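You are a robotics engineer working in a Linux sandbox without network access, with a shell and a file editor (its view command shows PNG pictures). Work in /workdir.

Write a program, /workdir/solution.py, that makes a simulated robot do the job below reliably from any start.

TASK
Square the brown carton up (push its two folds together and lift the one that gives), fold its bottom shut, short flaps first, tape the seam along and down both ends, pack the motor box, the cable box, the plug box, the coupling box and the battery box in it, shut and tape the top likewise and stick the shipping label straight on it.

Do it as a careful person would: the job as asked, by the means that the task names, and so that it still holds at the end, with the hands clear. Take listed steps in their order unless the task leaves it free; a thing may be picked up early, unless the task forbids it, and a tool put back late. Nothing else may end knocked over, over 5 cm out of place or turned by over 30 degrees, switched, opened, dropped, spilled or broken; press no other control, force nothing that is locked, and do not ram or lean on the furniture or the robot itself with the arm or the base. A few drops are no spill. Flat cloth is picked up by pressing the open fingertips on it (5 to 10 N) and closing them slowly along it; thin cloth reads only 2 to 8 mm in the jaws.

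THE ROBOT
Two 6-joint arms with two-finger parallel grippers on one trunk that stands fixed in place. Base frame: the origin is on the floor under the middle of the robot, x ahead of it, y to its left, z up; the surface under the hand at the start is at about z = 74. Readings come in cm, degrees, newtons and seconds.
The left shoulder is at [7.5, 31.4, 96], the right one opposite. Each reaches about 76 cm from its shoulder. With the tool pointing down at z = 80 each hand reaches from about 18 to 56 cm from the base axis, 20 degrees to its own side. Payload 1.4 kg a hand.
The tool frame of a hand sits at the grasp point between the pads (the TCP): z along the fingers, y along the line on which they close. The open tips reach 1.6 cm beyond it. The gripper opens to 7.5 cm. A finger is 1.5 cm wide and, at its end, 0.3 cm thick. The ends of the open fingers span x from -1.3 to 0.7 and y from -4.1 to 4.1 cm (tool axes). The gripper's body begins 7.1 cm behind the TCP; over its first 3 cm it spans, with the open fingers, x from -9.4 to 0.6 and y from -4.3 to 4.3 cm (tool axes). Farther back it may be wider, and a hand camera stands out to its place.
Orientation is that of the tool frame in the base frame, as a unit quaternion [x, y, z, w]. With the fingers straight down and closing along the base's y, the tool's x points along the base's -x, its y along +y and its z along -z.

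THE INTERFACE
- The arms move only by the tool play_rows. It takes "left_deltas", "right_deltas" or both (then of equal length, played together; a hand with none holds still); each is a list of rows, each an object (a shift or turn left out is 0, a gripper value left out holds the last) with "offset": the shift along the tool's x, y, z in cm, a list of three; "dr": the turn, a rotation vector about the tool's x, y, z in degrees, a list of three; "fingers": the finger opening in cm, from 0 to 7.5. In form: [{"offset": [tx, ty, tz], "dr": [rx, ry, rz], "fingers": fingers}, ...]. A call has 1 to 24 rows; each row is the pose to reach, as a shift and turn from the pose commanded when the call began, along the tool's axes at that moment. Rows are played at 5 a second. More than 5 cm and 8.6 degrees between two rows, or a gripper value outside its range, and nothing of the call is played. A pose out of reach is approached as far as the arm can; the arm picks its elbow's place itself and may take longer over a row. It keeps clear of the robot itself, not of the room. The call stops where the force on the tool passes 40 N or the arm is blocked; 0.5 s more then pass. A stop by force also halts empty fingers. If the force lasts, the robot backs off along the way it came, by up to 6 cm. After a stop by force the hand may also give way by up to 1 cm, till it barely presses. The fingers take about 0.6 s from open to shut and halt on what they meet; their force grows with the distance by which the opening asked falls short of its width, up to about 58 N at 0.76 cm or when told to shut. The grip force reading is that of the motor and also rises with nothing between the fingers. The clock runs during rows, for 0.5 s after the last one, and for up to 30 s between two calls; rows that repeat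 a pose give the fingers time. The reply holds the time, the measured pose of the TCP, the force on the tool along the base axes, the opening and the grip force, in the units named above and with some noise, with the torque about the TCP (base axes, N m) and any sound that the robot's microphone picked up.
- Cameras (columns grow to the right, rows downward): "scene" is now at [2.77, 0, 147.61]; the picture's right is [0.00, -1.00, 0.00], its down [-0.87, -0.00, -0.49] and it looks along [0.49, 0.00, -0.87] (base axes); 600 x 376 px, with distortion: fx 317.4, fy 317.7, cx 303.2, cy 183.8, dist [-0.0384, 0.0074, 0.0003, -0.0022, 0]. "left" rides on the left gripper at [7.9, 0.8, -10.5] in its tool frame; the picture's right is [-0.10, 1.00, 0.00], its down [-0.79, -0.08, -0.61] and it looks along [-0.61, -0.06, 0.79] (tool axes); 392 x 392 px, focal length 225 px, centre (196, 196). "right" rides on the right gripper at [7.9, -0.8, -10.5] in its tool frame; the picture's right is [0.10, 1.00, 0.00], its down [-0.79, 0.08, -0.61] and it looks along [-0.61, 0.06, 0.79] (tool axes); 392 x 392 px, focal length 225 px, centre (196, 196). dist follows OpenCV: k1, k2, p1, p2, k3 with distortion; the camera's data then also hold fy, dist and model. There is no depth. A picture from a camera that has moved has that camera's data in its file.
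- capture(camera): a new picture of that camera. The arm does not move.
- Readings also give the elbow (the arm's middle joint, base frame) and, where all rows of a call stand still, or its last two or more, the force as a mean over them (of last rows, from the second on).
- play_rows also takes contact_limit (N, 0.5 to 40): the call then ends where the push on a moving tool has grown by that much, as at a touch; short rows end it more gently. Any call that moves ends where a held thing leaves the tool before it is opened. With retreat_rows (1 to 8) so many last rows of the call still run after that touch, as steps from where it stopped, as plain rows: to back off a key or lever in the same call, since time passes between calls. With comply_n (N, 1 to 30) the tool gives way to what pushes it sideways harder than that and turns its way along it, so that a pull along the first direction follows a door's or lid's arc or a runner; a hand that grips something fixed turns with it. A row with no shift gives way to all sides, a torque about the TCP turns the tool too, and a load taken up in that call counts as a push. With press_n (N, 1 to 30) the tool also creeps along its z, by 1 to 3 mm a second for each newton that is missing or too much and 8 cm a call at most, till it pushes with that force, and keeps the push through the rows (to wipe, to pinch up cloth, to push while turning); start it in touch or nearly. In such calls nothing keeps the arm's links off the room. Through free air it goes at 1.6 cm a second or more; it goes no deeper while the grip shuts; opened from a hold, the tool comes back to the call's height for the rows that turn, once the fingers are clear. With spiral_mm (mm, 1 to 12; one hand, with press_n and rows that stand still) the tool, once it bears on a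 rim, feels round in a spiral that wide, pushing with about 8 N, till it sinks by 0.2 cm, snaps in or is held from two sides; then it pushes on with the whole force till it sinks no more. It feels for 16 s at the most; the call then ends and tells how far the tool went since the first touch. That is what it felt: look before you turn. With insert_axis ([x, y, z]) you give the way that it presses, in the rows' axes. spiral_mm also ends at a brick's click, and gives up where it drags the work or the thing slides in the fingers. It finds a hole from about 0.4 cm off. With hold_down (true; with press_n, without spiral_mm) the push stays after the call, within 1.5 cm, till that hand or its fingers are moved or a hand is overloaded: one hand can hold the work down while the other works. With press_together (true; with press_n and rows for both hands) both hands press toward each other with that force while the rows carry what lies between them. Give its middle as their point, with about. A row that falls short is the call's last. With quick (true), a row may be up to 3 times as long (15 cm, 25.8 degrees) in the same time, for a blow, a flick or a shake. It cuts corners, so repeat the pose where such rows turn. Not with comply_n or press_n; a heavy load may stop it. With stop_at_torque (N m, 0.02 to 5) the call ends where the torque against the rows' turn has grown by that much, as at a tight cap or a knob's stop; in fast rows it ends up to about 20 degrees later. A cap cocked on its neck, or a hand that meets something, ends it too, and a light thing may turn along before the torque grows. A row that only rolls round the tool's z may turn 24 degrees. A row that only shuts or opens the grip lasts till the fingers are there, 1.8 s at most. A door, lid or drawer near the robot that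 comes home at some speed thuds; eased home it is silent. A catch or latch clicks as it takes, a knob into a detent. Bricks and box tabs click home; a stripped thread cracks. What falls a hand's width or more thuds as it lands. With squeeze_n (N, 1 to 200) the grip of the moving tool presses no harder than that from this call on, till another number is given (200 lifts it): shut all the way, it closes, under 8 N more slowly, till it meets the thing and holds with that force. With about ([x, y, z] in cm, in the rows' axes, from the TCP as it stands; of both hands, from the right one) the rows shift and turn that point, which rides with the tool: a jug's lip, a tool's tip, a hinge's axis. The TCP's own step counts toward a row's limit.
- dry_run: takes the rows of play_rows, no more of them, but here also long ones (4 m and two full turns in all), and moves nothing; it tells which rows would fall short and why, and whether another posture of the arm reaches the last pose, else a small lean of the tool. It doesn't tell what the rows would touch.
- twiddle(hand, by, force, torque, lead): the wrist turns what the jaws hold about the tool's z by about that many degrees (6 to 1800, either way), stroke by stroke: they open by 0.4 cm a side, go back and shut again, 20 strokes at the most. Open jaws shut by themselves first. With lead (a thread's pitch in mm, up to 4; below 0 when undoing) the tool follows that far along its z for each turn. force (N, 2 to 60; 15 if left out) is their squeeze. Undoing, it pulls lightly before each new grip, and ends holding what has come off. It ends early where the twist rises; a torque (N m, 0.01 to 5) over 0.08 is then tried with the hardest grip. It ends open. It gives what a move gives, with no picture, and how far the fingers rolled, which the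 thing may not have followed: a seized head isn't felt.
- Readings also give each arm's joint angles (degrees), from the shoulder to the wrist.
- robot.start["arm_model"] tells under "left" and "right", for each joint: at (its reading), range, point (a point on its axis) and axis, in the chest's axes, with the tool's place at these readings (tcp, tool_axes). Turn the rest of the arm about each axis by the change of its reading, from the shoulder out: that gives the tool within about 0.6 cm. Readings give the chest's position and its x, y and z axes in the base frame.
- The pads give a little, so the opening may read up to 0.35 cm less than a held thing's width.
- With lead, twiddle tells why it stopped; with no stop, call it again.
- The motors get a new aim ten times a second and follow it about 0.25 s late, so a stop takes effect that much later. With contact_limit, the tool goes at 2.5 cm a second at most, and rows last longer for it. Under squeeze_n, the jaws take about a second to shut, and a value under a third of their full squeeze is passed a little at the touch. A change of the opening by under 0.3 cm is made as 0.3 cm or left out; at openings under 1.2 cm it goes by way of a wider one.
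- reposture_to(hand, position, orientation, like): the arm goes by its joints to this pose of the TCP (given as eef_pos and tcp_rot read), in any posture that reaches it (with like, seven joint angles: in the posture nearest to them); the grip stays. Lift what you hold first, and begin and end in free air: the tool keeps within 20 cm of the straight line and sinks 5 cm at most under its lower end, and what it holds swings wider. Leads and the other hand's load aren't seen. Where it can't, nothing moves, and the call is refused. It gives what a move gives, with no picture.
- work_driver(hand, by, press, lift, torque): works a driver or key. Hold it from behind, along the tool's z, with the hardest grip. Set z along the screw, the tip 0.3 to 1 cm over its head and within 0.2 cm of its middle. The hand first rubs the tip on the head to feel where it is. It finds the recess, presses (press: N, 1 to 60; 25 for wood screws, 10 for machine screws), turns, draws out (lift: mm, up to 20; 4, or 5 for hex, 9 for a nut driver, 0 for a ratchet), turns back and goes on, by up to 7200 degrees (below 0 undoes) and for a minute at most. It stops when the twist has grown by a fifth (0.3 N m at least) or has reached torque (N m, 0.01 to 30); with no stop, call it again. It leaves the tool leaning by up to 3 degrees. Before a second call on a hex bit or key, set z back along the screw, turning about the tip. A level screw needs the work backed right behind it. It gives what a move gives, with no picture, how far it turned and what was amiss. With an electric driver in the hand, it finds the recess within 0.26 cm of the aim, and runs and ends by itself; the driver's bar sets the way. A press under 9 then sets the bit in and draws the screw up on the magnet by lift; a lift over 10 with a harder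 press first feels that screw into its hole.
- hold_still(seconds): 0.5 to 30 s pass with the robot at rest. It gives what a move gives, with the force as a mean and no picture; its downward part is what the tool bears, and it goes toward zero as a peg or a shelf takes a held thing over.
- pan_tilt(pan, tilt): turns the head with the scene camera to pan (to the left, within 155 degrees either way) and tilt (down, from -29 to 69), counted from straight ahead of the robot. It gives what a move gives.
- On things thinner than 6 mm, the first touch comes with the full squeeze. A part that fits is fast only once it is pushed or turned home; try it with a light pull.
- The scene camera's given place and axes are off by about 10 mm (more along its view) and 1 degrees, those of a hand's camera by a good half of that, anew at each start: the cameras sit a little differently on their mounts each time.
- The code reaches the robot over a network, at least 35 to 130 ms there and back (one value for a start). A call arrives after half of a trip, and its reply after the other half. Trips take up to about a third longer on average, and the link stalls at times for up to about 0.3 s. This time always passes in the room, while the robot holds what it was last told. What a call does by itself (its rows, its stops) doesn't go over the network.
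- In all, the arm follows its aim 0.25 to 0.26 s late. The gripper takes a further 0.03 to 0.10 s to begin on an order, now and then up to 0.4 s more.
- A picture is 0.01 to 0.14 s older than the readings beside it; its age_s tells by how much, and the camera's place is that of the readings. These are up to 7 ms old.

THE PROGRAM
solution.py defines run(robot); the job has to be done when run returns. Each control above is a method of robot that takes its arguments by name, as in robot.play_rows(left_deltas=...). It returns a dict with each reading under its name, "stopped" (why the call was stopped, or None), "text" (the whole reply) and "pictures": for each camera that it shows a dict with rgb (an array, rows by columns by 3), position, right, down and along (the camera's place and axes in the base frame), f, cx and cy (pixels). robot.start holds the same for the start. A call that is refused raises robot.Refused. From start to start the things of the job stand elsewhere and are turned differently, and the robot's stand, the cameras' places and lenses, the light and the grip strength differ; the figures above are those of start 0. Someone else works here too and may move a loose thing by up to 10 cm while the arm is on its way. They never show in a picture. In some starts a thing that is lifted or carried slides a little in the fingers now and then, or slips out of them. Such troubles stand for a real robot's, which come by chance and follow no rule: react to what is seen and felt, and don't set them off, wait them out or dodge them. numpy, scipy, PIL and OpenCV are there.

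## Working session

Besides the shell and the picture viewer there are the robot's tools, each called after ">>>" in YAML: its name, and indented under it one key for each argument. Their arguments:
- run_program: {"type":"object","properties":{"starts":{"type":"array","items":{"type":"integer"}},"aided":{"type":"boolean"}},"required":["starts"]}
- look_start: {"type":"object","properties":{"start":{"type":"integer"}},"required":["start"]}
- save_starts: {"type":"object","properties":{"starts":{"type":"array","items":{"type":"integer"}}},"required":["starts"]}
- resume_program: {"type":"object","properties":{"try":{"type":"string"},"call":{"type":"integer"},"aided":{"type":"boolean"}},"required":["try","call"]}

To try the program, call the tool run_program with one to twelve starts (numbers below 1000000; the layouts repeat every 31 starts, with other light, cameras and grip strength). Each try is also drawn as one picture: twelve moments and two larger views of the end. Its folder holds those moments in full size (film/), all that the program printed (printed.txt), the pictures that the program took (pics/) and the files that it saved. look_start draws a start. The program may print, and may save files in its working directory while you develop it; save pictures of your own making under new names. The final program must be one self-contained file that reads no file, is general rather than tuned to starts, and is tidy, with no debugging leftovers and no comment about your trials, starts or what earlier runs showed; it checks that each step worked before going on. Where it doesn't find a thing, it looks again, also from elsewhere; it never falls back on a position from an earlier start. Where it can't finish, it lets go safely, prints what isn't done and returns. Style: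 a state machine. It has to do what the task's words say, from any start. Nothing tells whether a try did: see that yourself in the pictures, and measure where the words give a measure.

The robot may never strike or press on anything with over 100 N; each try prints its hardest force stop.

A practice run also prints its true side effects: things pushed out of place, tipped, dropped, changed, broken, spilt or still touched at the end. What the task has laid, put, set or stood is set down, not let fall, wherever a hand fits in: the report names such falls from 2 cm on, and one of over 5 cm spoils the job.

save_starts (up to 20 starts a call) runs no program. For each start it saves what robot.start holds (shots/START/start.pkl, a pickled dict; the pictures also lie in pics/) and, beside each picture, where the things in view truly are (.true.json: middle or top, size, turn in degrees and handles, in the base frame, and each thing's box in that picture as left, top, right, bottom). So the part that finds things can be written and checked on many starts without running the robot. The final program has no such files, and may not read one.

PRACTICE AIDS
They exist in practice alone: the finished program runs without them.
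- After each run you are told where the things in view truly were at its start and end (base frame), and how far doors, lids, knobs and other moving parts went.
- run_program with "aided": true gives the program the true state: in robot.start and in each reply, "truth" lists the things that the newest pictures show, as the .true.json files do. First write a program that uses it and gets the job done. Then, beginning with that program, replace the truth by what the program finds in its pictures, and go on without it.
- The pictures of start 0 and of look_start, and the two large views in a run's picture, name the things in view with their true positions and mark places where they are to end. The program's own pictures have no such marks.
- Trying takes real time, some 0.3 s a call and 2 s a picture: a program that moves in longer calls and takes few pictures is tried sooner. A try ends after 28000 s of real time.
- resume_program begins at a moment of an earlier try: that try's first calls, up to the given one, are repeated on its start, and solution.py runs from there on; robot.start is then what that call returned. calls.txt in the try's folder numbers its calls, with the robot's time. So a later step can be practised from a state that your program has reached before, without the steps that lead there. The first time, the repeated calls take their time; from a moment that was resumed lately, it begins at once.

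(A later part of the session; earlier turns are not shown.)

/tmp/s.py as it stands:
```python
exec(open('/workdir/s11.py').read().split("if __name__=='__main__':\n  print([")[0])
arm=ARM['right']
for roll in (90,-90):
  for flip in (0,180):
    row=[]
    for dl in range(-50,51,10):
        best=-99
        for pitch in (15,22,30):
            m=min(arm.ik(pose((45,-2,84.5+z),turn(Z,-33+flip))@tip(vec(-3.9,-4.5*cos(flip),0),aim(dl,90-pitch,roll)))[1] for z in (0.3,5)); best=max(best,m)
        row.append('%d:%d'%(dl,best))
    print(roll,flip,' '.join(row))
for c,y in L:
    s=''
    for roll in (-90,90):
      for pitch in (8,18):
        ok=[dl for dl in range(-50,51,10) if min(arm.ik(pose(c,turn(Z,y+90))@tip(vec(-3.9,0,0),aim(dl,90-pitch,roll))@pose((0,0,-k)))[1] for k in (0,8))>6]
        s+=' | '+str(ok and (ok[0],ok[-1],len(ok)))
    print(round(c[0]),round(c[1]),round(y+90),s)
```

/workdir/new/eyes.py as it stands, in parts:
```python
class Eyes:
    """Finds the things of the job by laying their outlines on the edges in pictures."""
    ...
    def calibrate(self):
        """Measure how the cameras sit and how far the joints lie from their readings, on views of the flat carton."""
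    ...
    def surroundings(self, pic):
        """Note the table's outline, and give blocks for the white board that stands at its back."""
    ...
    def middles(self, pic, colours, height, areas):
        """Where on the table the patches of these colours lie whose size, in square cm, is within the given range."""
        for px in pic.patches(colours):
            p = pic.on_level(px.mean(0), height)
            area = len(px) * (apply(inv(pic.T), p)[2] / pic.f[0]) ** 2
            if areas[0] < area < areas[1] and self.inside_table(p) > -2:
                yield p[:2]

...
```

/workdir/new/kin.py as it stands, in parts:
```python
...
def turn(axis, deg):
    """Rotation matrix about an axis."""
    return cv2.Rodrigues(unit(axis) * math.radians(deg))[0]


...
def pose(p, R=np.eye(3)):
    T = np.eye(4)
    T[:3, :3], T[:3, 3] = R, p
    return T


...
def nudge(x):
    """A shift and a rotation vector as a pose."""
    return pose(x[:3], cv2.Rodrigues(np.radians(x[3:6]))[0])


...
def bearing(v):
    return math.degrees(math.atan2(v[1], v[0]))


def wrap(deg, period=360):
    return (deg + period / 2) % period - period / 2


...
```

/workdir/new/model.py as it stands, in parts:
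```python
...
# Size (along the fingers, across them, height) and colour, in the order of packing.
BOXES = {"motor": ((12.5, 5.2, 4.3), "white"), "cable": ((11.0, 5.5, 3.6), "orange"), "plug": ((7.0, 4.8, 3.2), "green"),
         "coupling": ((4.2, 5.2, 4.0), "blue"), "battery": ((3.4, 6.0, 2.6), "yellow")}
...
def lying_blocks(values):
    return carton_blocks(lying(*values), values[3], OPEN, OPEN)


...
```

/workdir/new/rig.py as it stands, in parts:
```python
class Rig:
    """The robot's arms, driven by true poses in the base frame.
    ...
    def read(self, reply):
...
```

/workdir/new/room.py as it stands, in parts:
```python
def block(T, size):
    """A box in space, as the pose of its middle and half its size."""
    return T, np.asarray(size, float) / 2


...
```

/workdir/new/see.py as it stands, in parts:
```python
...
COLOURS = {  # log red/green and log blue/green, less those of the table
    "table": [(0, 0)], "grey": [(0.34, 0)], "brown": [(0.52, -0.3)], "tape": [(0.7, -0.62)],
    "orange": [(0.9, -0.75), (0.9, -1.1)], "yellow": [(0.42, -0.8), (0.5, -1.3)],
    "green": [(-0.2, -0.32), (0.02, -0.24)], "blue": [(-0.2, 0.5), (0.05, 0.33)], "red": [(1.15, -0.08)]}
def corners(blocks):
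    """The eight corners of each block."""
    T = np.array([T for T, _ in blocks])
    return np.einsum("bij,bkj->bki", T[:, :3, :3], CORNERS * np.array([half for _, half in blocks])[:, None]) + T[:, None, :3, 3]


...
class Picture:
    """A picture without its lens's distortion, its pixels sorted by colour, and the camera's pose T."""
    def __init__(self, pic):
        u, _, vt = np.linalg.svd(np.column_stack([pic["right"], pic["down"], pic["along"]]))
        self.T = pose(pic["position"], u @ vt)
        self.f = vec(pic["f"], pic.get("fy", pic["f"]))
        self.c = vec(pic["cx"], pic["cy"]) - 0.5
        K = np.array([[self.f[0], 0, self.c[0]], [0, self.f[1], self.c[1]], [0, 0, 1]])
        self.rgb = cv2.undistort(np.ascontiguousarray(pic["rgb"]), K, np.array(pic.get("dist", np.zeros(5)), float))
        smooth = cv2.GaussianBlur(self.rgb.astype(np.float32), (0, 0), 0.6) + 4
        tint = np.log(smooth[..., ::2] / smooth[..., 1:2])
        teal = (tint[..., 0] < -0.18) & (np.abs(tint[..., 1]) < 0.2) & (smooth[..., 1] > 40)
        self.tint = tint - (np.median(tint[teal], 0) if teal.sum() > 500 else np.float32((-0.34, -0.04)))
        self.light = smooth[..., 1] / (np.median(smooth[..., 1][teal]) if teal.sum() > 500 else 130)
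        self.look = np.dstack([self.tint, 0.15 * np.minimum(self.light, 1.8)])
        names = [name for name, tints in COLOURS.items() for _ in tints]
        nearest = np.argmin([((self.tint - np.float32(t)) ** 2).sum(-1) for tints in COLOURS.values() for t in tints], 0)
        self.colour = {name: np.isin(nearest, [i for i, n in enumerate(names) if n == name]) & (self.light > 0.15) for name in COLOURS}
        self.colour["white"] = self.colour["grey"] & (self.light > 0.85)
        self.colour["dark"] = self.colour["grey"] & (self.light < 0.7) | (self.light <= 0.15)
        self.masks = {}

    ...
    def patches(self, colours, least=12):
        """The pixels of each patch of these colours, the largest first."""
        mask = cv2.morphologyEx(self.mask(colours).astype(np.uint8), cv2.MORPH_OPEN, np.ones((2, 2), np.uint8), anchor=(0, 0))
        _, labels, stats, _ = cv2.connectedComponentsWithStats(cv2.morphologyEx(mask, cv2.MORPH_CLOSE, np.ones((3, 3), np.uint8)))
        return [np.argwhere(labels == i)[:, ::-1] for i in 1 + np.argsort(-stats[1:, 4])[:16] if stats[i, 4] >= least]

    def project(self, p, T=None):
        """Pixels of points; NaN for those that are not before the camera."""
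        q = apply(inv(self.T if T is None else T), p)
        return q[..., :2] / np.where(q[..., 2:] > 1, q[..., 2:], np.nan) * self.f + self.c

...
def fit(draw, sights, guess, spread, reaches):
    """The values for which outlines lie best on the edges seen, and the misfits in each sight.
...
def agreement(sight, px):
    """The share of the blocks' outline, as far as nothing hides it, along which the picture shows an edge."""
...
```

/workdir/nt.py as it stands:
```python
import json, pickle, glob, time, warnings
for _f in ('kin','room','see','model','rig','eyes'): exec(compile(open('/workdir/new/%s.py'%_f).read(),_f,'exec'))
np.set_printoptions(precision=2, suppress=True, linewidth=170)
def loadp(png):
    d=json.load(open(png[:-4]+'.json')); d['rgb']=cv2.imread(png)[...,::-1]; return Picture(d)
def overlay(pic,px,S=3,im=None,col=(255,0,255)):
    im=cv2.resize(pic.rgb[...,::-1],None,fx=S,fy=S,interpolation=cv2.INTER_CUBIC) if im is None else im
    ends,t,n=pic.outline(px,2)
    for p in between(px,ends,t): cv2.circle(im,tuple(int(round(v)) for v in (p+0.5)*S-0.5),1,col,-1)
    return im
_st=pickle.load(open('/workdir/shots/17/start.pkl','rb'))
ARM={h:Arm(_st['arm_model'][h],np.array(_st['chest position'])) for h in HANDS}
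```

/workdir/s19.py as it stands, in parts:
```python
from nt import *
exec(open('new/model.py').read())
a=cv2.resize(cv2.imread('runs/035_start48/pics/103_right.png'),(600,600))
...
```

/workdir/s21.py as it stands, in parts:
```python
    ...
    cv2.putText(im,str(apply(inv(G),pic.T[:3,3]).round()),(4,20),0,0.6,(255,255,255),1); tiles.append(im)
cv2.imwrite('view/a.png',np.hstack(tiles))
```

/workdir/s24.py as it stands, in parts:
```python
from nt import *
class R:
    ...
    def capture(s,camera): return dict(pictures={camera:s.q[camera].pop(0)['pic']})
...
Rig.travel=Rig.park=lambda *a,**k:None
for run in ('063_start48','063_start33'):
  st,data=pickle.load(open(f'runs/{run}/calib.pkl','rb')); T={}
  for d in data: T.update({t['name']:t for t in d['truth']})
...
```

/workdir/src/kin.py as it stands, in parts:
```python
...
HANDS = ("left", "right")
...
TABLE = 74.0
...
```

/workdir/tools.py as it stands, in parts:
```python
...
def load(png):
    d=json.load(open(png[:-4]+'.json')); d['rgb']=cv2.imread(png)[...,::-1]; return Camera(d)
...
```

```bash
cd /workdir && cat src/dev.py; grep -n "def follow" -A22 src/rig.py; cat mock.py
```

```text
import pickle, sys, time, os, glob, copy
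np.set_printoptions(precision=2, suppress=True, linewidth=160)
CAM = {"left": (vec(7.9, 0.8, -10.5)), "right": vec(7.9, -0.8, -10.5)}
_init, _play = Rig.__init__, Rig.play
def _key(g):
    return np.array([g.time/1.2, *g.reply['left_eef_pos'], *g.reply['right_eef_pos']])
def mark(g, tag='', **extra):
    """checkpoint: a resume at the last play_rows call restores this state"""
    rec = dict(key=_key(g), tag=tag, state={k: copy.deepcopy(v) for k, v in g.__dict__.items() if k not in ('robot','reply','arm','now','force','opening','time','truth','room')}, room=copy.deepcopy((g.room.things,g.room.held)))
    with open('log2.pkl', 'ab') as f: pickle.dump(rec, f)
def records(path):
    out = []
    with open(path, 'rb') as f:
        while True:
            try: out.append(pickle.load(f))
            except EOFError: return out
def play(g, *a, **k):
    ok = _play(g, *a, **k); mark(g); return ok
Rig.play = play
def init(g, robot):
    _init(g, robot)
    if g.time > 0:
        for p in sorted(glob.glob('/workdir/runs/*/log2.pkl'))[::-1][:60]:
            hit = [r for r in records(p) if np.abs(r['key'] - _key(g)).max() < 0.12]
            if hit:
                g.__dict__.update(hit[-1]['state'])
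                if 'room' in hit[-1]: g.room.things,g.room.held=hit[-1]['room']
                mark(g); return
        print('NO CMD RECORD')
Rig.__init__ = init

def look_pose(rig, hand, target, along, dist, up=16, low=79):
    best = None
    along = unit(along)
    ref = unit(np.cross(along, Z + 0.01 * X))
    for a in range(0, 360, 10):
        R = tool(along, turn(along, a) @ ref) @ turn(Y, up)
        T = pose(np.asarray(target) - along * dist - R @ CAM[hand], R)
        q, m = rig.arm[hand].ik(T)
        if m > 4 and T[2, 3] > low:
            cost = abs(q[5]) + abs(q[4] - 90) - 2 * min(T[2, 3], 90)
            if best is None or cost < best[0]:
                best = (cost, q, T)
    return best and best[1:]

def goto(g, fingers=None, **T):
    return g.travel(T, fingers)

def state(g, tag='', hands=HANDS):
    f=lambda v,n=1: '('+' '.join('%.*f'%(n,x) for x in v)+')'
    print(tag, 't=%.0f'%g.time, ' | '.join('%s %s e%s %.0f F%s'%(h[0], f(g.tip(h)), f(g.tip(h)-apply(g.goal[h],g.point[h])), gap(g.now[h],g.goal[h])[1], f(g.force[h],0)) for h in hands))

def carton(g, cam='scene'):
    c=g.capture(cam); T=g.truth
    s=''; P={}
    for n,t in T.items():
        if n=='brown carton': s+=' front %s yaw %s tilt %s;'%(t['centre'],t['yaw'],t['tilt'])
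        elif n=='brown carton inside': s+=' in %s %s;'%(t['top'],t['yaw'])
        elif n.startswith('brown carton'): P[''.join(w[0] for w in n.split()[2:])]=t['now']
    print('   ',s,' '.join('%s=%.0f'%(k,P[k]) for k in sorted(P,key=lambda k:(len(k),k[1],k))))
    return c

def grasp(b,u=-7,flip=False,deep=0.6):
    R=turn(Y,90-b).T@tool(-Z,X if flip else -X)
    return pose(vec(u,-1.6,0)+R[:,2]*deep,R)
ROLLER=vec(14.1,-5,0)
def gunpose(p,s,gam):
    g=math.radians(gam); u=math.cos(g)*s-math.sin(g)*Z; v=-math.sin(g)*s-math.cos(g)*Z
    R=np.column_stack([u,v,np.cross(u,v)]); return pose(p-R@ROLLER,R)
def up(T,z): return pose(vec(0,0,z))@T
def gun(g,cam='scene'):
    g.capture(cam); t=g.truth.get('red tape gun'); print('   gun',t and {k:t[k] for k in ('centre','yaw','tilt','handles')})
    return t and pose(t['centre'],turn(Z,t['yaw']))
def tframe(g, show=True):
    """true carton frame: x = toward the left wall, z = toward the top"""
    if show: carton(g)
    else: g.capture('scene')
    T=g.truth; B='brown carton '
    th=getattr(g,'tth',90)
    for s in ('left','right','back'):
        if B+s+' wall' in T: th=T[B+s+' wall']['now']; th=180-th if s=='back' else th
    g.tth=th
    d=vec(-cos(th),sin(th),0); n=vec(sin(th),cos(th),0)
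    W={'front':-8.5*d-0.15*Y,'back':8.5*d+0.15*Y,'left':12*X+0.17*n,'right':-12*X-0.17*n}
    a,b=[],[]
    for s,w in W.items():
        k=B+s+' wall' if s!='front' else B[:-1]
        if k in T: a.append(w); b.append(T[k]['centre'])
        for e,sg in (('top',1),('bottom',-1)):
            k=B+s+' '+e+' flap'
            if k in T: a.append(w+Z*sg*(4.7 if s in('left','right') else 5.1)); b.append(T[k]['pivot'])
    a,b=np.array(a),np.array(b,float)
    if len(a)<3 or np.linalg.svd(a-a.mean(0))[1][1]<1:
        if B+'inside' not in T or B[:-1] not in T: print('no walls'); return getattr(g,'tF',None)
        c=vec(*T[B+'inside']['top'])-4.5*Z; z=Z if c[2]<80 else -Z; c[2]=T[B[:-1]]['centre'][2]
        y=turn(Z,T[B[:-1]]['yaw'])@Y; y*=np.sign(y@(c-T[B[:-1]]['centre']))
        return pose(c,np.column_stack([np.cross(y,z),y,z]))
    R=Rot.align_vectors(b-b.mean(0),a-a.mean(0))[0].as_matrix()
    g.tF=pose(b.mean(0)-R@a.mean(0),R)
    return g.tF

PARK=vec(-50,0,110,60,90,0)
FLAPS={'left':(12*X,X,4.7,16.2),'right':(-12*X,-X,4.7,16.2),'front':(-8.7*Y,-Y,5.1,24),'back':(8.7*Y,Y,5.1,24)}
def carton_blocks(F, ang):
    B=[block(F,(24.4,17.8,10.2))]
    if F[2,2]>0.9 and ang.get(('left','top'),0)<30: B=[block(F@pose(p),(0.4,17.8,10.2) if p[0] else (24.4,0.4,10.2)) for p in (12.15*X,-12.15*X,8.7*Y,-8.7*Y)]
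    for s,(p,n,h,w) in FLAPS.items():
        for e,sg in (('top',1),('bottom',-1)):
            a=ang.get((s,e),0); d=sg*Z*cos(a)-n*sin(a); t=np.cross(Z,n)
            B.append(block(F@pose(p+sg*h*Z+4.25*d,np.column_stack([d,t,np.cross(d,t)])),(8.5,w,0.4)))
    return B
def world(g, show=True):
    F=tframe(g,show); T=g.truth
    ang=g.__dict__.setdefault('tang',{})
    for s in FLAPS:
        for e in ('top','bottom'):
            if 'brown carton %s %s flap'%(s,e) in T: ang[s,e]=T['brown carton %s %s flap'%(s,e)]['now']
    if F is not None: g.room.things['carton']=carton_blocks(F,ang)
    for n,t in T.items():
        if n.endswith('box') or n in('red tape gun','carton leaflet'):
            if n!=getattr(g,'holding',''): g.room.things[n]=[block(pose(t['centre'],turn(Z,t['yaw'])),t['size'])]
        if n=='shipping label': g.room.things.setdefault('feeder',[block(pose(vec(*t['centre'][:2],77.7),turn(Z,t['yaw'])),(11,15,7.6))])
    return F
def dry(g,h,*Ts):
    D=[inv(g.sent[h])@T for T in Ts]
    r=g.robot.dry_run(**{h+'_deltas':[dict(offset=d[:3,3].tolist(),dr=rotvec(d[:3,:3]).tolist()) for d in D]})
    print('dry',r['text'][:700].replace('\n',' | '))
_read=Rig.read
def read(g,reply):
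    if 'heard' in reply: g.__dict__.setdefault('sounds',[]).append(reply['heard'])
    return _read(g,reply)
Rig.read=read
def sounds(g):
    s=g.__dict__.get('sounds',[]); g.sounds=[]; return s
def view(g,h,target,normal,dist=25,px=(196,110),n=150000):
    rng=np.random.default_rng(1); arm=g.arm[h]
    Q=rng.uniform(np.maximum(arm.lo+5,(-90,-50,15,-90,10,-150)),np.minimum(arm.hi-5,(90,80,160,90,170,150)),(n,6))
    _,tcp,R=arm.frames(Q); c=tcp+R@CAM[h]; d=target-c; L=np.linalg.norm(d,axis=1); d/=L[:,None]
    al=unit(vec(-0.61,-0.06*SIDE[h],0.79)+(px[1]-196)/225*vec(-0.79,0,-0.61)+(px[0]-196)/225*Y)
    cost=np.degrees(np.arccos(np.clip(((R@al)*d).sum(1),-1,1)))+np.abs(L-dist)*1.5+0.5*np.degrees(np.arccos(np.clip(-d@unit(normal),-1,1)))
    i=np.argsort(cost)[:400]; ok=g.gauge(h)(Q[i]).min((1,2))>2.5
    print('view',cost[i[ok][0]]); return Q[i[ok][0]]
_cap=Rig.capture
def capture(g,name):
    reply=g.robot.capture(camera=name); g.truth={t["name"]: t for t in reply.get("truth", [])}
    seen=g.__dict__.setdefault('seen',{}); seen.update(g.truth)
    pickle.dump(({**g.robot.start,**g.reply,'pictures':None},{k:v for k,v in seen.items() if k in g.truth or 'carton' not in k},reply["pictures"][name]),open('last.pkl','wb'))
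    return Camera(reply["pictures"][name])
Rig.capture=capture
139:    def follow(self, paths, step=3.0, deg=6.0, push=None, fingers=None, **options):
140-        """Go straight through way poses, the hands in time with each other. push gives a force for each pose."""
141-        angles, pushes = {h: [] for h in paths}, {h: [] for h in paths}
142-        last = {h: (self.goal[h], self.push[h]) for h in paths}
143-        for i in range(len(next(iter(paths.values())))):
144-            ends = {h: (paths[h][i], np.broadcast_to(push[h], (len(paths[h]), 3))[i] if push and h in push else last[h][1])
145-                    for h in paths}
146-            sizes = [(*gap(last[h][0], ends[h][0]), np.linalg.norm(ends[h][1] - last[h][1])) for h in paths]
147-            n = max(1, math.ceil(max(max(d / step, a / deg, f / 3) for d, a, f in sizes) - 1e-6))
148-            for h in paths:
149-                for t in np.arange(1, n + 1) / n:
150-                    angles[h].append(self.solve(h, blend(last[h][0], ends[h][0], t)))
151-                    pushes[h].append(last[h][1] * (1 - t) + ends[h][1] * t)
152-            last = ends
153-        return self.run(angles, pushes, fingers, **options)
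154-
155-    def gauge(self, hand, opening=None, skip=(), alone=False):
156-        other = OTHER[hand]
157-        balls = None if alone else self.room.balls(other, self.angles(other, self.goal[other]), self.opening[other])
158-        return self.room.gauge(hand, self.opening[hand] if opening is None else opening, balls, skip)
159-
160-    def travel(self, goals, fingers=None):
161-        """Bring the hands to these poses or joint angles by clear ways, together where they keep apart."""
"""kinematic stand-in for the robot: python3 mock.py RUN  (uses that run's last dumped reply and truth)"""
import sys,pickle,os,copy,numpy as np
from scipy.spatial.transform import Rotation as Rot
class Mock:
    class Refused(Exception): pass
    def __init__(s,d):
        s.start,s.truth,s.pic=pickle.load(open(d+'/last.pkl','rb')); s.r=copy.deepcopy(s.start)
    def play_rows(s,**k):
        for h in ('left','right'):
            rows=k.get(h+'_deltas')
            if rows:
                R=Rot.from_quat(s.r[h+'_tcp_rot']); s.r[h+'_eef_pos']=list(s.r[h+'_eef_pos']+R.apply(rows[-1]['offset'])); s.r[h+'_tcp_rot']=list((R*Rot.from_rotvec(rows[-1]['dr'],degrees=True)).as_quat())
                s.r[h+'_opening']=rows[-1].get('fingers',s.r[h+'_opening']); n=len(rows)
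        s.r['time_s']+=0.2*n+0.7; s.r['stopped']=None; return dict(s.r)
    def capture(s,camera): return dict(truth=list(s.truth.values()),pictures={camera:s.pic})
    def dry_run(s,**k): return dict(text="")
    def hold_still(s,seconds): return dict(s.r)
if __name__=='__main__':
    os.makedirs('/tmp/mock',exist_ok=True); os.chdir('/tmp/mock'); import runpy,glob
    runpy.run_path('/workdir/solution.py')['run'](Mock(glob.glob('/workdir/runs/%s*'%sys.argv[1])[0]))
```

```bash
cd /workdir && cat > s25.py <<'EOF'
from nt import *
exec(open('s24.py').read().split("for run in")[0].split("from nt import *")[1])
run='063_start48'
st,data=pickle.load(open(f'runs/{run}/calib.pkl','rb')); T={}
for d in data: T.update({t['name']:t for t in d['truth']})
rig=Rig(R(st,data,range(0,14,2))); rig.goal={h:Rig.PARKED for h in HANDS}; e=Eyes(rig); p=e.calibrate()
pic=e.capture('scene'); b=e.surroundings(pic); print(e.table[:,0].min(0),e.table[:,0].max(0))
im=cv2.resize(pic.rgb[...,::-1],None,fx=2,fy=2,interpolation=cv2.INTER_CUBIC)
for n,(size,col) in BOXES.items():
    t=T[n+' box']; face=size[0]*size[1]
    print(n,t['centre'],t['yaw'],t['size'],[len(p) for p in pic.patches(col)][:6],list(e.middles(pic,col,TABLE+0.7*size[2],(0.25*face,3*face))))
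    s=t['size']; px=pic.project(corners([block(pose(t['centre'],turn(Z,t['yaw'])),s)])); print('   agreement at truth',agreement((pic,col+' white','table'),px), e.box(pic,n))
    overlay(pic,px,2,im)
pal={'table':(120,120,0),'white':(255,255,255),'dark':(40,40,40),'brown':(40,80,140),'tape':(0,120,200),'orange':(0,128,255),'yellow':(0,255,255),'green':(0,255,0),'blue':(255,0,0),'red':(0,0,255)}
seg=np.full(pic.rgb.shape,128,np.uint8)
for k,c in pal.items(): seg[pic.colour[k]]=c
cv2.imwrite('view/a.png',np.vstack([im,cv2.resize(seg,None,fx=2,fy=2,interpolation=cv2.INTER_NEAREST)]))
EOF
python3 s25.py
```

```text
[ 20.13 -65.09] [98.79 65.31]
motor [26.4, 36.3, 76.1] -177.0 [12.5, 5.2, 4.3] [10519, 6166, 6056, 1686, 1069, 734] [array([26.11, 38.09]), array([ 68.47, -35.06])]
   agreement at truth 0.27450980392156865 (array([[ 1.  , -0.04,  0.  , 27.36],
       [ 0.04,  1.  ,  0.  , 35.93],
       [ 0.  ,  0.  ,  1.  , 76.15],
       [ 0.  ,  0.  ,  0.  ,  1.  ]]), (12.5, 5.2, 4.3))
cable [61.4, 12.4, 75.8] 146.0 [11.0, 5.5, 3.6] [426, 373] [array([61.14, 11.86]), array([ 45.04, -34.32])]
   agreement at truth 0.16666666666666666 None
plug [38.8, 33.5, 75.6] -85.0 [7.0, 4.8, 3.2] [501, 25] [array([39.74, 33.24])]
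   agreement at truth 0.027777777777777776 (array([[-0.11, -0.99,  0.  , 39.53],
       [ 0.99, -0.11,  0.  , 33.01],
       [ 0.  ,  0.  ,  1.  , 75.6 ],
       [ 0.  ,  0.  ,  0.  ,  1.  ]]), (7.0, 4.8, 3.2))
coupling [60.5, 40.1, 76.0] -95.0 [5.2, 4.2, 4.0] [321] [array([60.87, 39.32])]
   agreement at truth 0.18518518518518517 (array([[ 1.  , -0.01,  0.  , 60.92],
       [ 0.01,  1.  ,  0.  , 39.2 ],
       [ 0.  ,  0.  ,  1.  , 76.  ],
       [ 0.  ,  0.  ,  0.  ,  1.  ]]), (4.2, 5.2, 4.0))
battery [65.4, 28.4, 75.3] -27.0 [6.0, 3.4, 2.6] [1873, 1456, 154, 42] [array([65.21, 27.73])]
   agreement at truth 0.25 None
```

View /workdir/view/a.png

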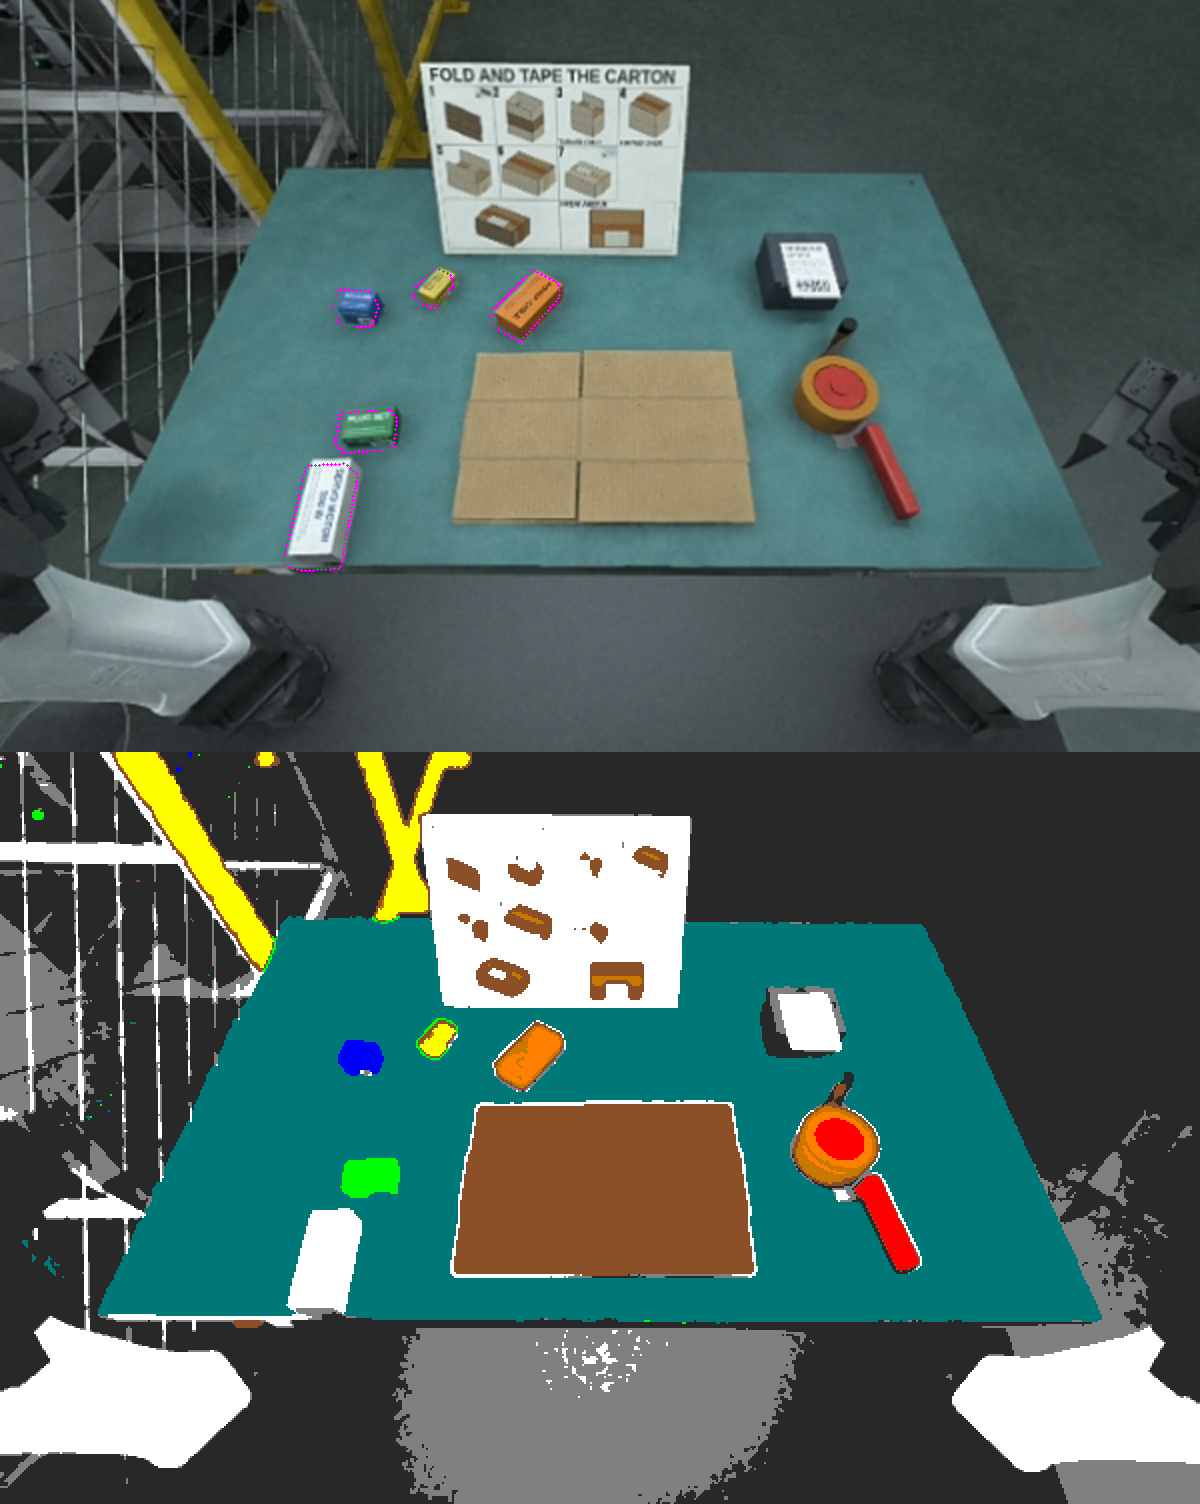

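```bash
cd /workdir && python3 - <<'EOF'
s=open('new/see.py').read()
old=s[s.index("        names = [name for name, tints"):s.index('        self.colour["white"]')]
new='''        unlike = np.array([np.min([((self.tint - np.float32(t)) ** 2).sum(-1) for t in tints], 0) for tints in COLOURS.values()])
        for d, nearest in zip(unlike, unlike == unlike.min(0)):  # a thin fringe of mixed colour goes to what lies beside it
            d += 10 - 10 * cv2.dilate(cv2.erode(nearest.astype(np.uint8), np.ones((3, 3))), np.ones((7, 7)))
        self.colour = {name: nearest & (self.light > 0.15) for name, nearest in zip(COLOURS, unlike == unlike.min(0))}
'''
s=s.replace(old,new); open('new/see.py','w').write(s)
s=open('new/model.py').read(); s=s.replace('3.6), "orange")','3.6), "orange tape")'); open('new/model.py','w').write(s)
EOF
ls shots/3 shots/3/pics; cat > s26.py <<'EOF'
from nt import *
import sys
class R:
    def __init__(s,st): s.start=st
for n in range(20):
    st=pickle.load(open(f'shots/{n}/start.pkl','rb')); tj=json.load(open(glob.glob(f'shots/{n}/pics/*scene.true.json')[0])); T={t['name']:t for t in (tj if isinstance(tj,list) else tj['things'])}
    rig=Rig(R(st)); e=Eyes(rig); pic=Picture(st['pictures']['scene'])
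    c=T['brown carton']; L=pickle.load(open('layouts.pkl','rb'))[n]['carton']; pts=corners(lying_blocks((*L[:3],2)))
    x,m=fit(lambda x:[pic.project(pts,pic.T@nudge(x))],[(pic,'brown','table')],np.zeros(6),(1.2,1.2,2,1.2,1.2,1.2),(30,20,12,8,5,3,3)); pic.T=pic.T@nudge(x)
    t0=time.time(); b=e.surroundings(pic); s=''
    for k in BOXES:
        r=e.box(pic,k); t=T.get(k+' box')
        if r is None or t is None: s+='%s %s/%s; '%(k[:3],r and r[0][:2,3],t and t['centre']); continue
        B,size=r; s+='%s %.1f %.0f%s; '%(k[:3],np.linalg.norm(B[:2,3]-t['centre'][:2]),wrap(bearing(B[:3,0])-t['yaw']-90*(size[0]<size[1]),180),'' if size==BOXES[k][0] else size)
    for nm,f,off in (('red tape gun',e.gun,0),('shipping label',e.label,90)):
        G=f(pic); t=T.get(nm); s+=nm[:3]+(' %s/%s; '%(G is not None and G[:2,3],t and t['centre']) if G is None or t is None else ' %.1f %.0f; '%(np.linalg.norm(G[:2,3]-t['centre'][:2]),wrap(bearing(G[:3,0])-t['yaw']-off)))
    print(n,'%.2f'%np.median(np.abs(m[0])),s,'%.1fs'%(time.time()-t0),b and (b[0][0][:2,3]-(12,0)).round())
EOF
python3 s24.py; python3 s26.py
```

```text
shots/3:
pics
start.pkl

shots/3/pics:
000_left.json
000_left.png
000_left.true.json
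000_right.json
000_right.png
000_right.true.json
000_scene.json
000_scene.png
000_scene.true.json
063_start48 [39.44  8.15 -0.54  2.  ] 2.5s [ 0.07  0.11 -1.08  0.38  0.41 -1.61] [-0.7   0.    0.31 -1.27 -0.83 -4.77]
   mot [ 0.92 -0.37] -1; cab [ 0.22 -0.61] 1; plu [ 0.69 -0.48] 1; cou [ 0.39 -0.86] 5; bat [ 0.3  -0.66] 7;  gun [ 0.23 -0.35] 0.4 label [-0.55  0.01] -0.6 0.3s
063_start48 [39.    8.95  0.62  2.  ] 2.4s [-0.34  0.33  0.77 -1.24  0.5  -0.68] [ 0.54  0.81 -0.23 -1.32 -1.   -5.08]
   mot [-0.09  0.19] 0; cab [-0.33  0.65] 2; plu [-0.25  0.31] 2; cou [-0.69  0.35] 7; bat [-0.55  0.66] 8;  gun [0.67 0.48] 1.6 label [-0.17  1.31] 0.5 0.3s
0 0.13 mot 0.2 1; cab 0.2 -1; plu 0.2 2; cou 0.4 0; bat 0.3 0; red False/None; shi False/[74.9, -43.0, 81.5];  0.3s [88. 54.]Traceback (most recent call last):
  File "/workdir/s24.py", line 19, in <module>
    print(b[0][0][:3,3],b[0][1],e.table[:,0].min(0),e.table[:,0].max(0),T['carton leaflet'])
                                                                        ~^^^^^^^^^^^^^^^^^^
KeyError: 'carton leaflet'
Traceback (most recent call last):
  File "/workdir/s26.py", line 8, in <module>
    c=T['brown carton']; L=pickle.load(open('layouts.pkl','rb'))[n]['carton']; pts=corners(lying_blocks((*L[:3],2)))
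      ~^^^^^^^^^^^^^^^^
KeyError: 'brown carton'
```

```bash
cd /workdir && sed -i "s/c=T\['brown carton'\]; //" s26.py && sed -i "s/,T\['carton leaflet'\])/)/" s24.py && python3 s24.py; python3 s26.py
```

```text
063_start48 [39.44  8.15 -0.54  2.  ] 2.6s [ 0.07  0.11 -1.08  0.38  0.41 -1.61] [-0.7   0.    0.31 -1.27 -0.83 -4.77]
   mot [ 0.92 -0.37] -1; cab [ 0.22 -0.61] 1; plu [ 0.69 -0.48] 1; cou [ 0.39 -0.86] 5; bat [ 0.3  -0.66] 7;  gun [ 0.23 -0.35] 0.4 label [-0.55  0.01] -0.6 0.3s
063_start48 [39.    8.95  0.62  2.  ] 2.5s [-0.34  0.33  0.77 -1.24  0.5  -0.68] [ 0.54  0.81 -0.23 -1.32 -1.   -5.08]
   mot [-0.09  0.19] 0; cab [-0.33  0.65] 2; plu [-0.25  0.31] 2; cou [-0.69  0.35] 7; bat [-0.55  0.66] 8;  gun [0.67 0.48] 1.6 label [-0.17  1.31] 0.5 0.3s
[86.05 10.05 89.  ] [12.   22.47 15.  ] [ 19.66 -64.41] [98.51 66.41]
063_start33 [40.06 -1.04 -3.98  2.  ] 2.5s [ 0.36 -0.44  0.23 -2.62  1.31  0.45] [-0.05 -0.18  0.34 -2.97 -0.62 -4.42]
0 0.13 mot 0.2 1; cab 0.2 -1; plu 0.2 2; cou 0.4 0; bat 0.3 0; red False/None; shi False/[74.9, -43.0, 81.5];  0.3s [88. 54.]
1 0.14 mot 58.3 10(12.5, 4.3, 5.2); cab None/[59.9, 19.9, 75.8]; plu 0.1 1; cou 0.2 1; bat 0.2 -1; red 0.4 1; shi False/[64.1, -33.0, 81.5];  1.3s []
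2 0.12 mot 0.5 0; cab 0.3 -1; plu 2.0 29(7.0, 3.2, 4.8); cou 0.4 -3; bat None/[61.8, 29.9, 75.3]; red 0.1 1; shi 81.5 101;  0.3s [74. 14.]
3 0.13 mot 0.4 0; cab None/[62.9, 32.6, 75.8]; plu 0.3 -0; cou 0.1 2; bat None/[64.2, 14.8, 75.3]; red False/None; shi False/None;  0.4s [79.  5.]
4 0.11 mot 0.7 1; cab 0.3 1; plu 0.6 -0; cou 0.2 -0; bat 0.3 3; red False/[50.0, -44.0, 76.9]; shi [48.64 28.3 ]/None;  0.2s [83.  4.]
5 0.12 mot 0.6 0; cab 0.7 -1; plu 0.3 1; cou 0.6 86; bat 0.2 -8; red [ 43.37 -49.88]/None; shi 84.7 -52;  0.2s [75.  8.]
6 0.12 mot 0.7 -0(12.5, 4.3, 5.2); cab None/[46.9, 39.6, 75.8]; plu 0.4 -1; cou 0.4 -1; bat 0.4 2; red False/None; shi False/[66.8, -37.1, 81.5];  0.2s [67. 17.]
7 0.16 mot 0.3 0; cab None/[42.6, 48.2, 75.8]; plu 0.1 -3; cou 0.1 1; bat None/[64.1, 27.1, 75.3]; red False/None; shi False/[71.2, -26.2, 81.5];  0.2s [81.  4.]
8 0.13 mot 0.3 -0; cab 0.5 -1; plu None/[59.4, -5.2, 75.6]; cou 0.4 -6; bat 0.2 2; red False/None; shi False/[69.3, -35.2, 81.5];  0.2s [76. 17.]
9 0.09 mot 0.4 2(12.5, 4.3, 5.2); cab 0.2 1; plu 0.1 -1; cou 0.2 -1; bat 0.1 0; red False/[36.1, -48.9, 76.9]; shi False/[61.0, -43.6, 81.5];  0.2s [72.  4.]
10 0.13 mot 0.4 -0; cab 0.3 1; plu 0.2 1; cou 0.4 -1; bat 0.2 2; red [ 35.58 -35.63]/None; shi False/[67.0, -37.1, 81.5];  0.3s [70. 13.]
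11 0.13 mot 0.3 -0; cab 0.4 0; plu 0.2 2; cou 0.4 0; bat 0.6 1; red False/None; shi False/[74.5, -38.0, 81.5];  0.3s [84.  3.]
12 0.11 mot 0.5 2(12.5, 4.3, 5.2); cab 76.4 2(5.5, 3.6, 11.0); plu 0.2 -4; cou 0.3 2; bat 0.2 1; red 0.3 1; shi False/[70.2, -45.3, 81.5];  0.5s [70. 11.]
13 0.10 mot 0.3 0; cab 0.6 -2; plu 0.2 -1; cou 0.4 -2; bat None/[60.3, 4.9, 75.3]; red False/None; shi False/[64.5, -28.0, 81.5];  0.4s []
14 0.13 mot 0.3 1; cab 0.3 1; plu 0.3 1; cou 0.3 2; bat 0.2 0; red False/None; shi False/[69.5, -33.0, 81.5];  0.1s [79.  9.]
15 0.14 mot 0.6 -0; cab 0.5 -3; plu 0.4 0; cou 0.7 -1; bat 0.5 12; red False/None; shi False/[64.8, -32.1, 81.5];  0.5s [69.  5.]
16 0.14 mot 0.6 2(12.5, 4.3, 5.2); cab 1.0 -0; plu 0.4 2; cou 0.6 2; bat 0.3 -5; red [ 48.82 -42.29]/None; shi False/None;  0.5s [77. -1.]
17 0.13 mot 0.4 -1; cab 0.3 -1; plu 0.4 1; cou 0.8 3; bat 0.5 7; red 0.2 1; shi 0.9 0;  0.5s [74.  9.]
18 0.15 mot 0.2 0; cab 0.2 -1; plu 0.5 -2; cou 0.4 0; bat 0.2 -0; red 0.5 1; shi 58.0 -8;  0.4s [81. 15.]
19 0.12 mot 0.4 0; cab 0.5 -0; plu 0.3 2; cou 0.2 -1; bat 0.4 7; red False/None; shi False/[72.1, -34.6, 81.5];  0.2s [79. 13.]Traceback (most recent call last):
  File "/workdir/s24.py", line 18, in <module>
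    print('  ',s,'gun',G[:2,3]-t['centre'][:2],round(bearing(G[:3,0])-t['yaw'],1),'label',L[:2,3]-u['centre'][:2],round(wrap(bearing(L[:3,0])-u['yaw']-90),1),'%.1fs'%(time.time()-t0))
                                                                                          ~^^^^^^
TypeError: 'NoneType' object is not subscriptable
```

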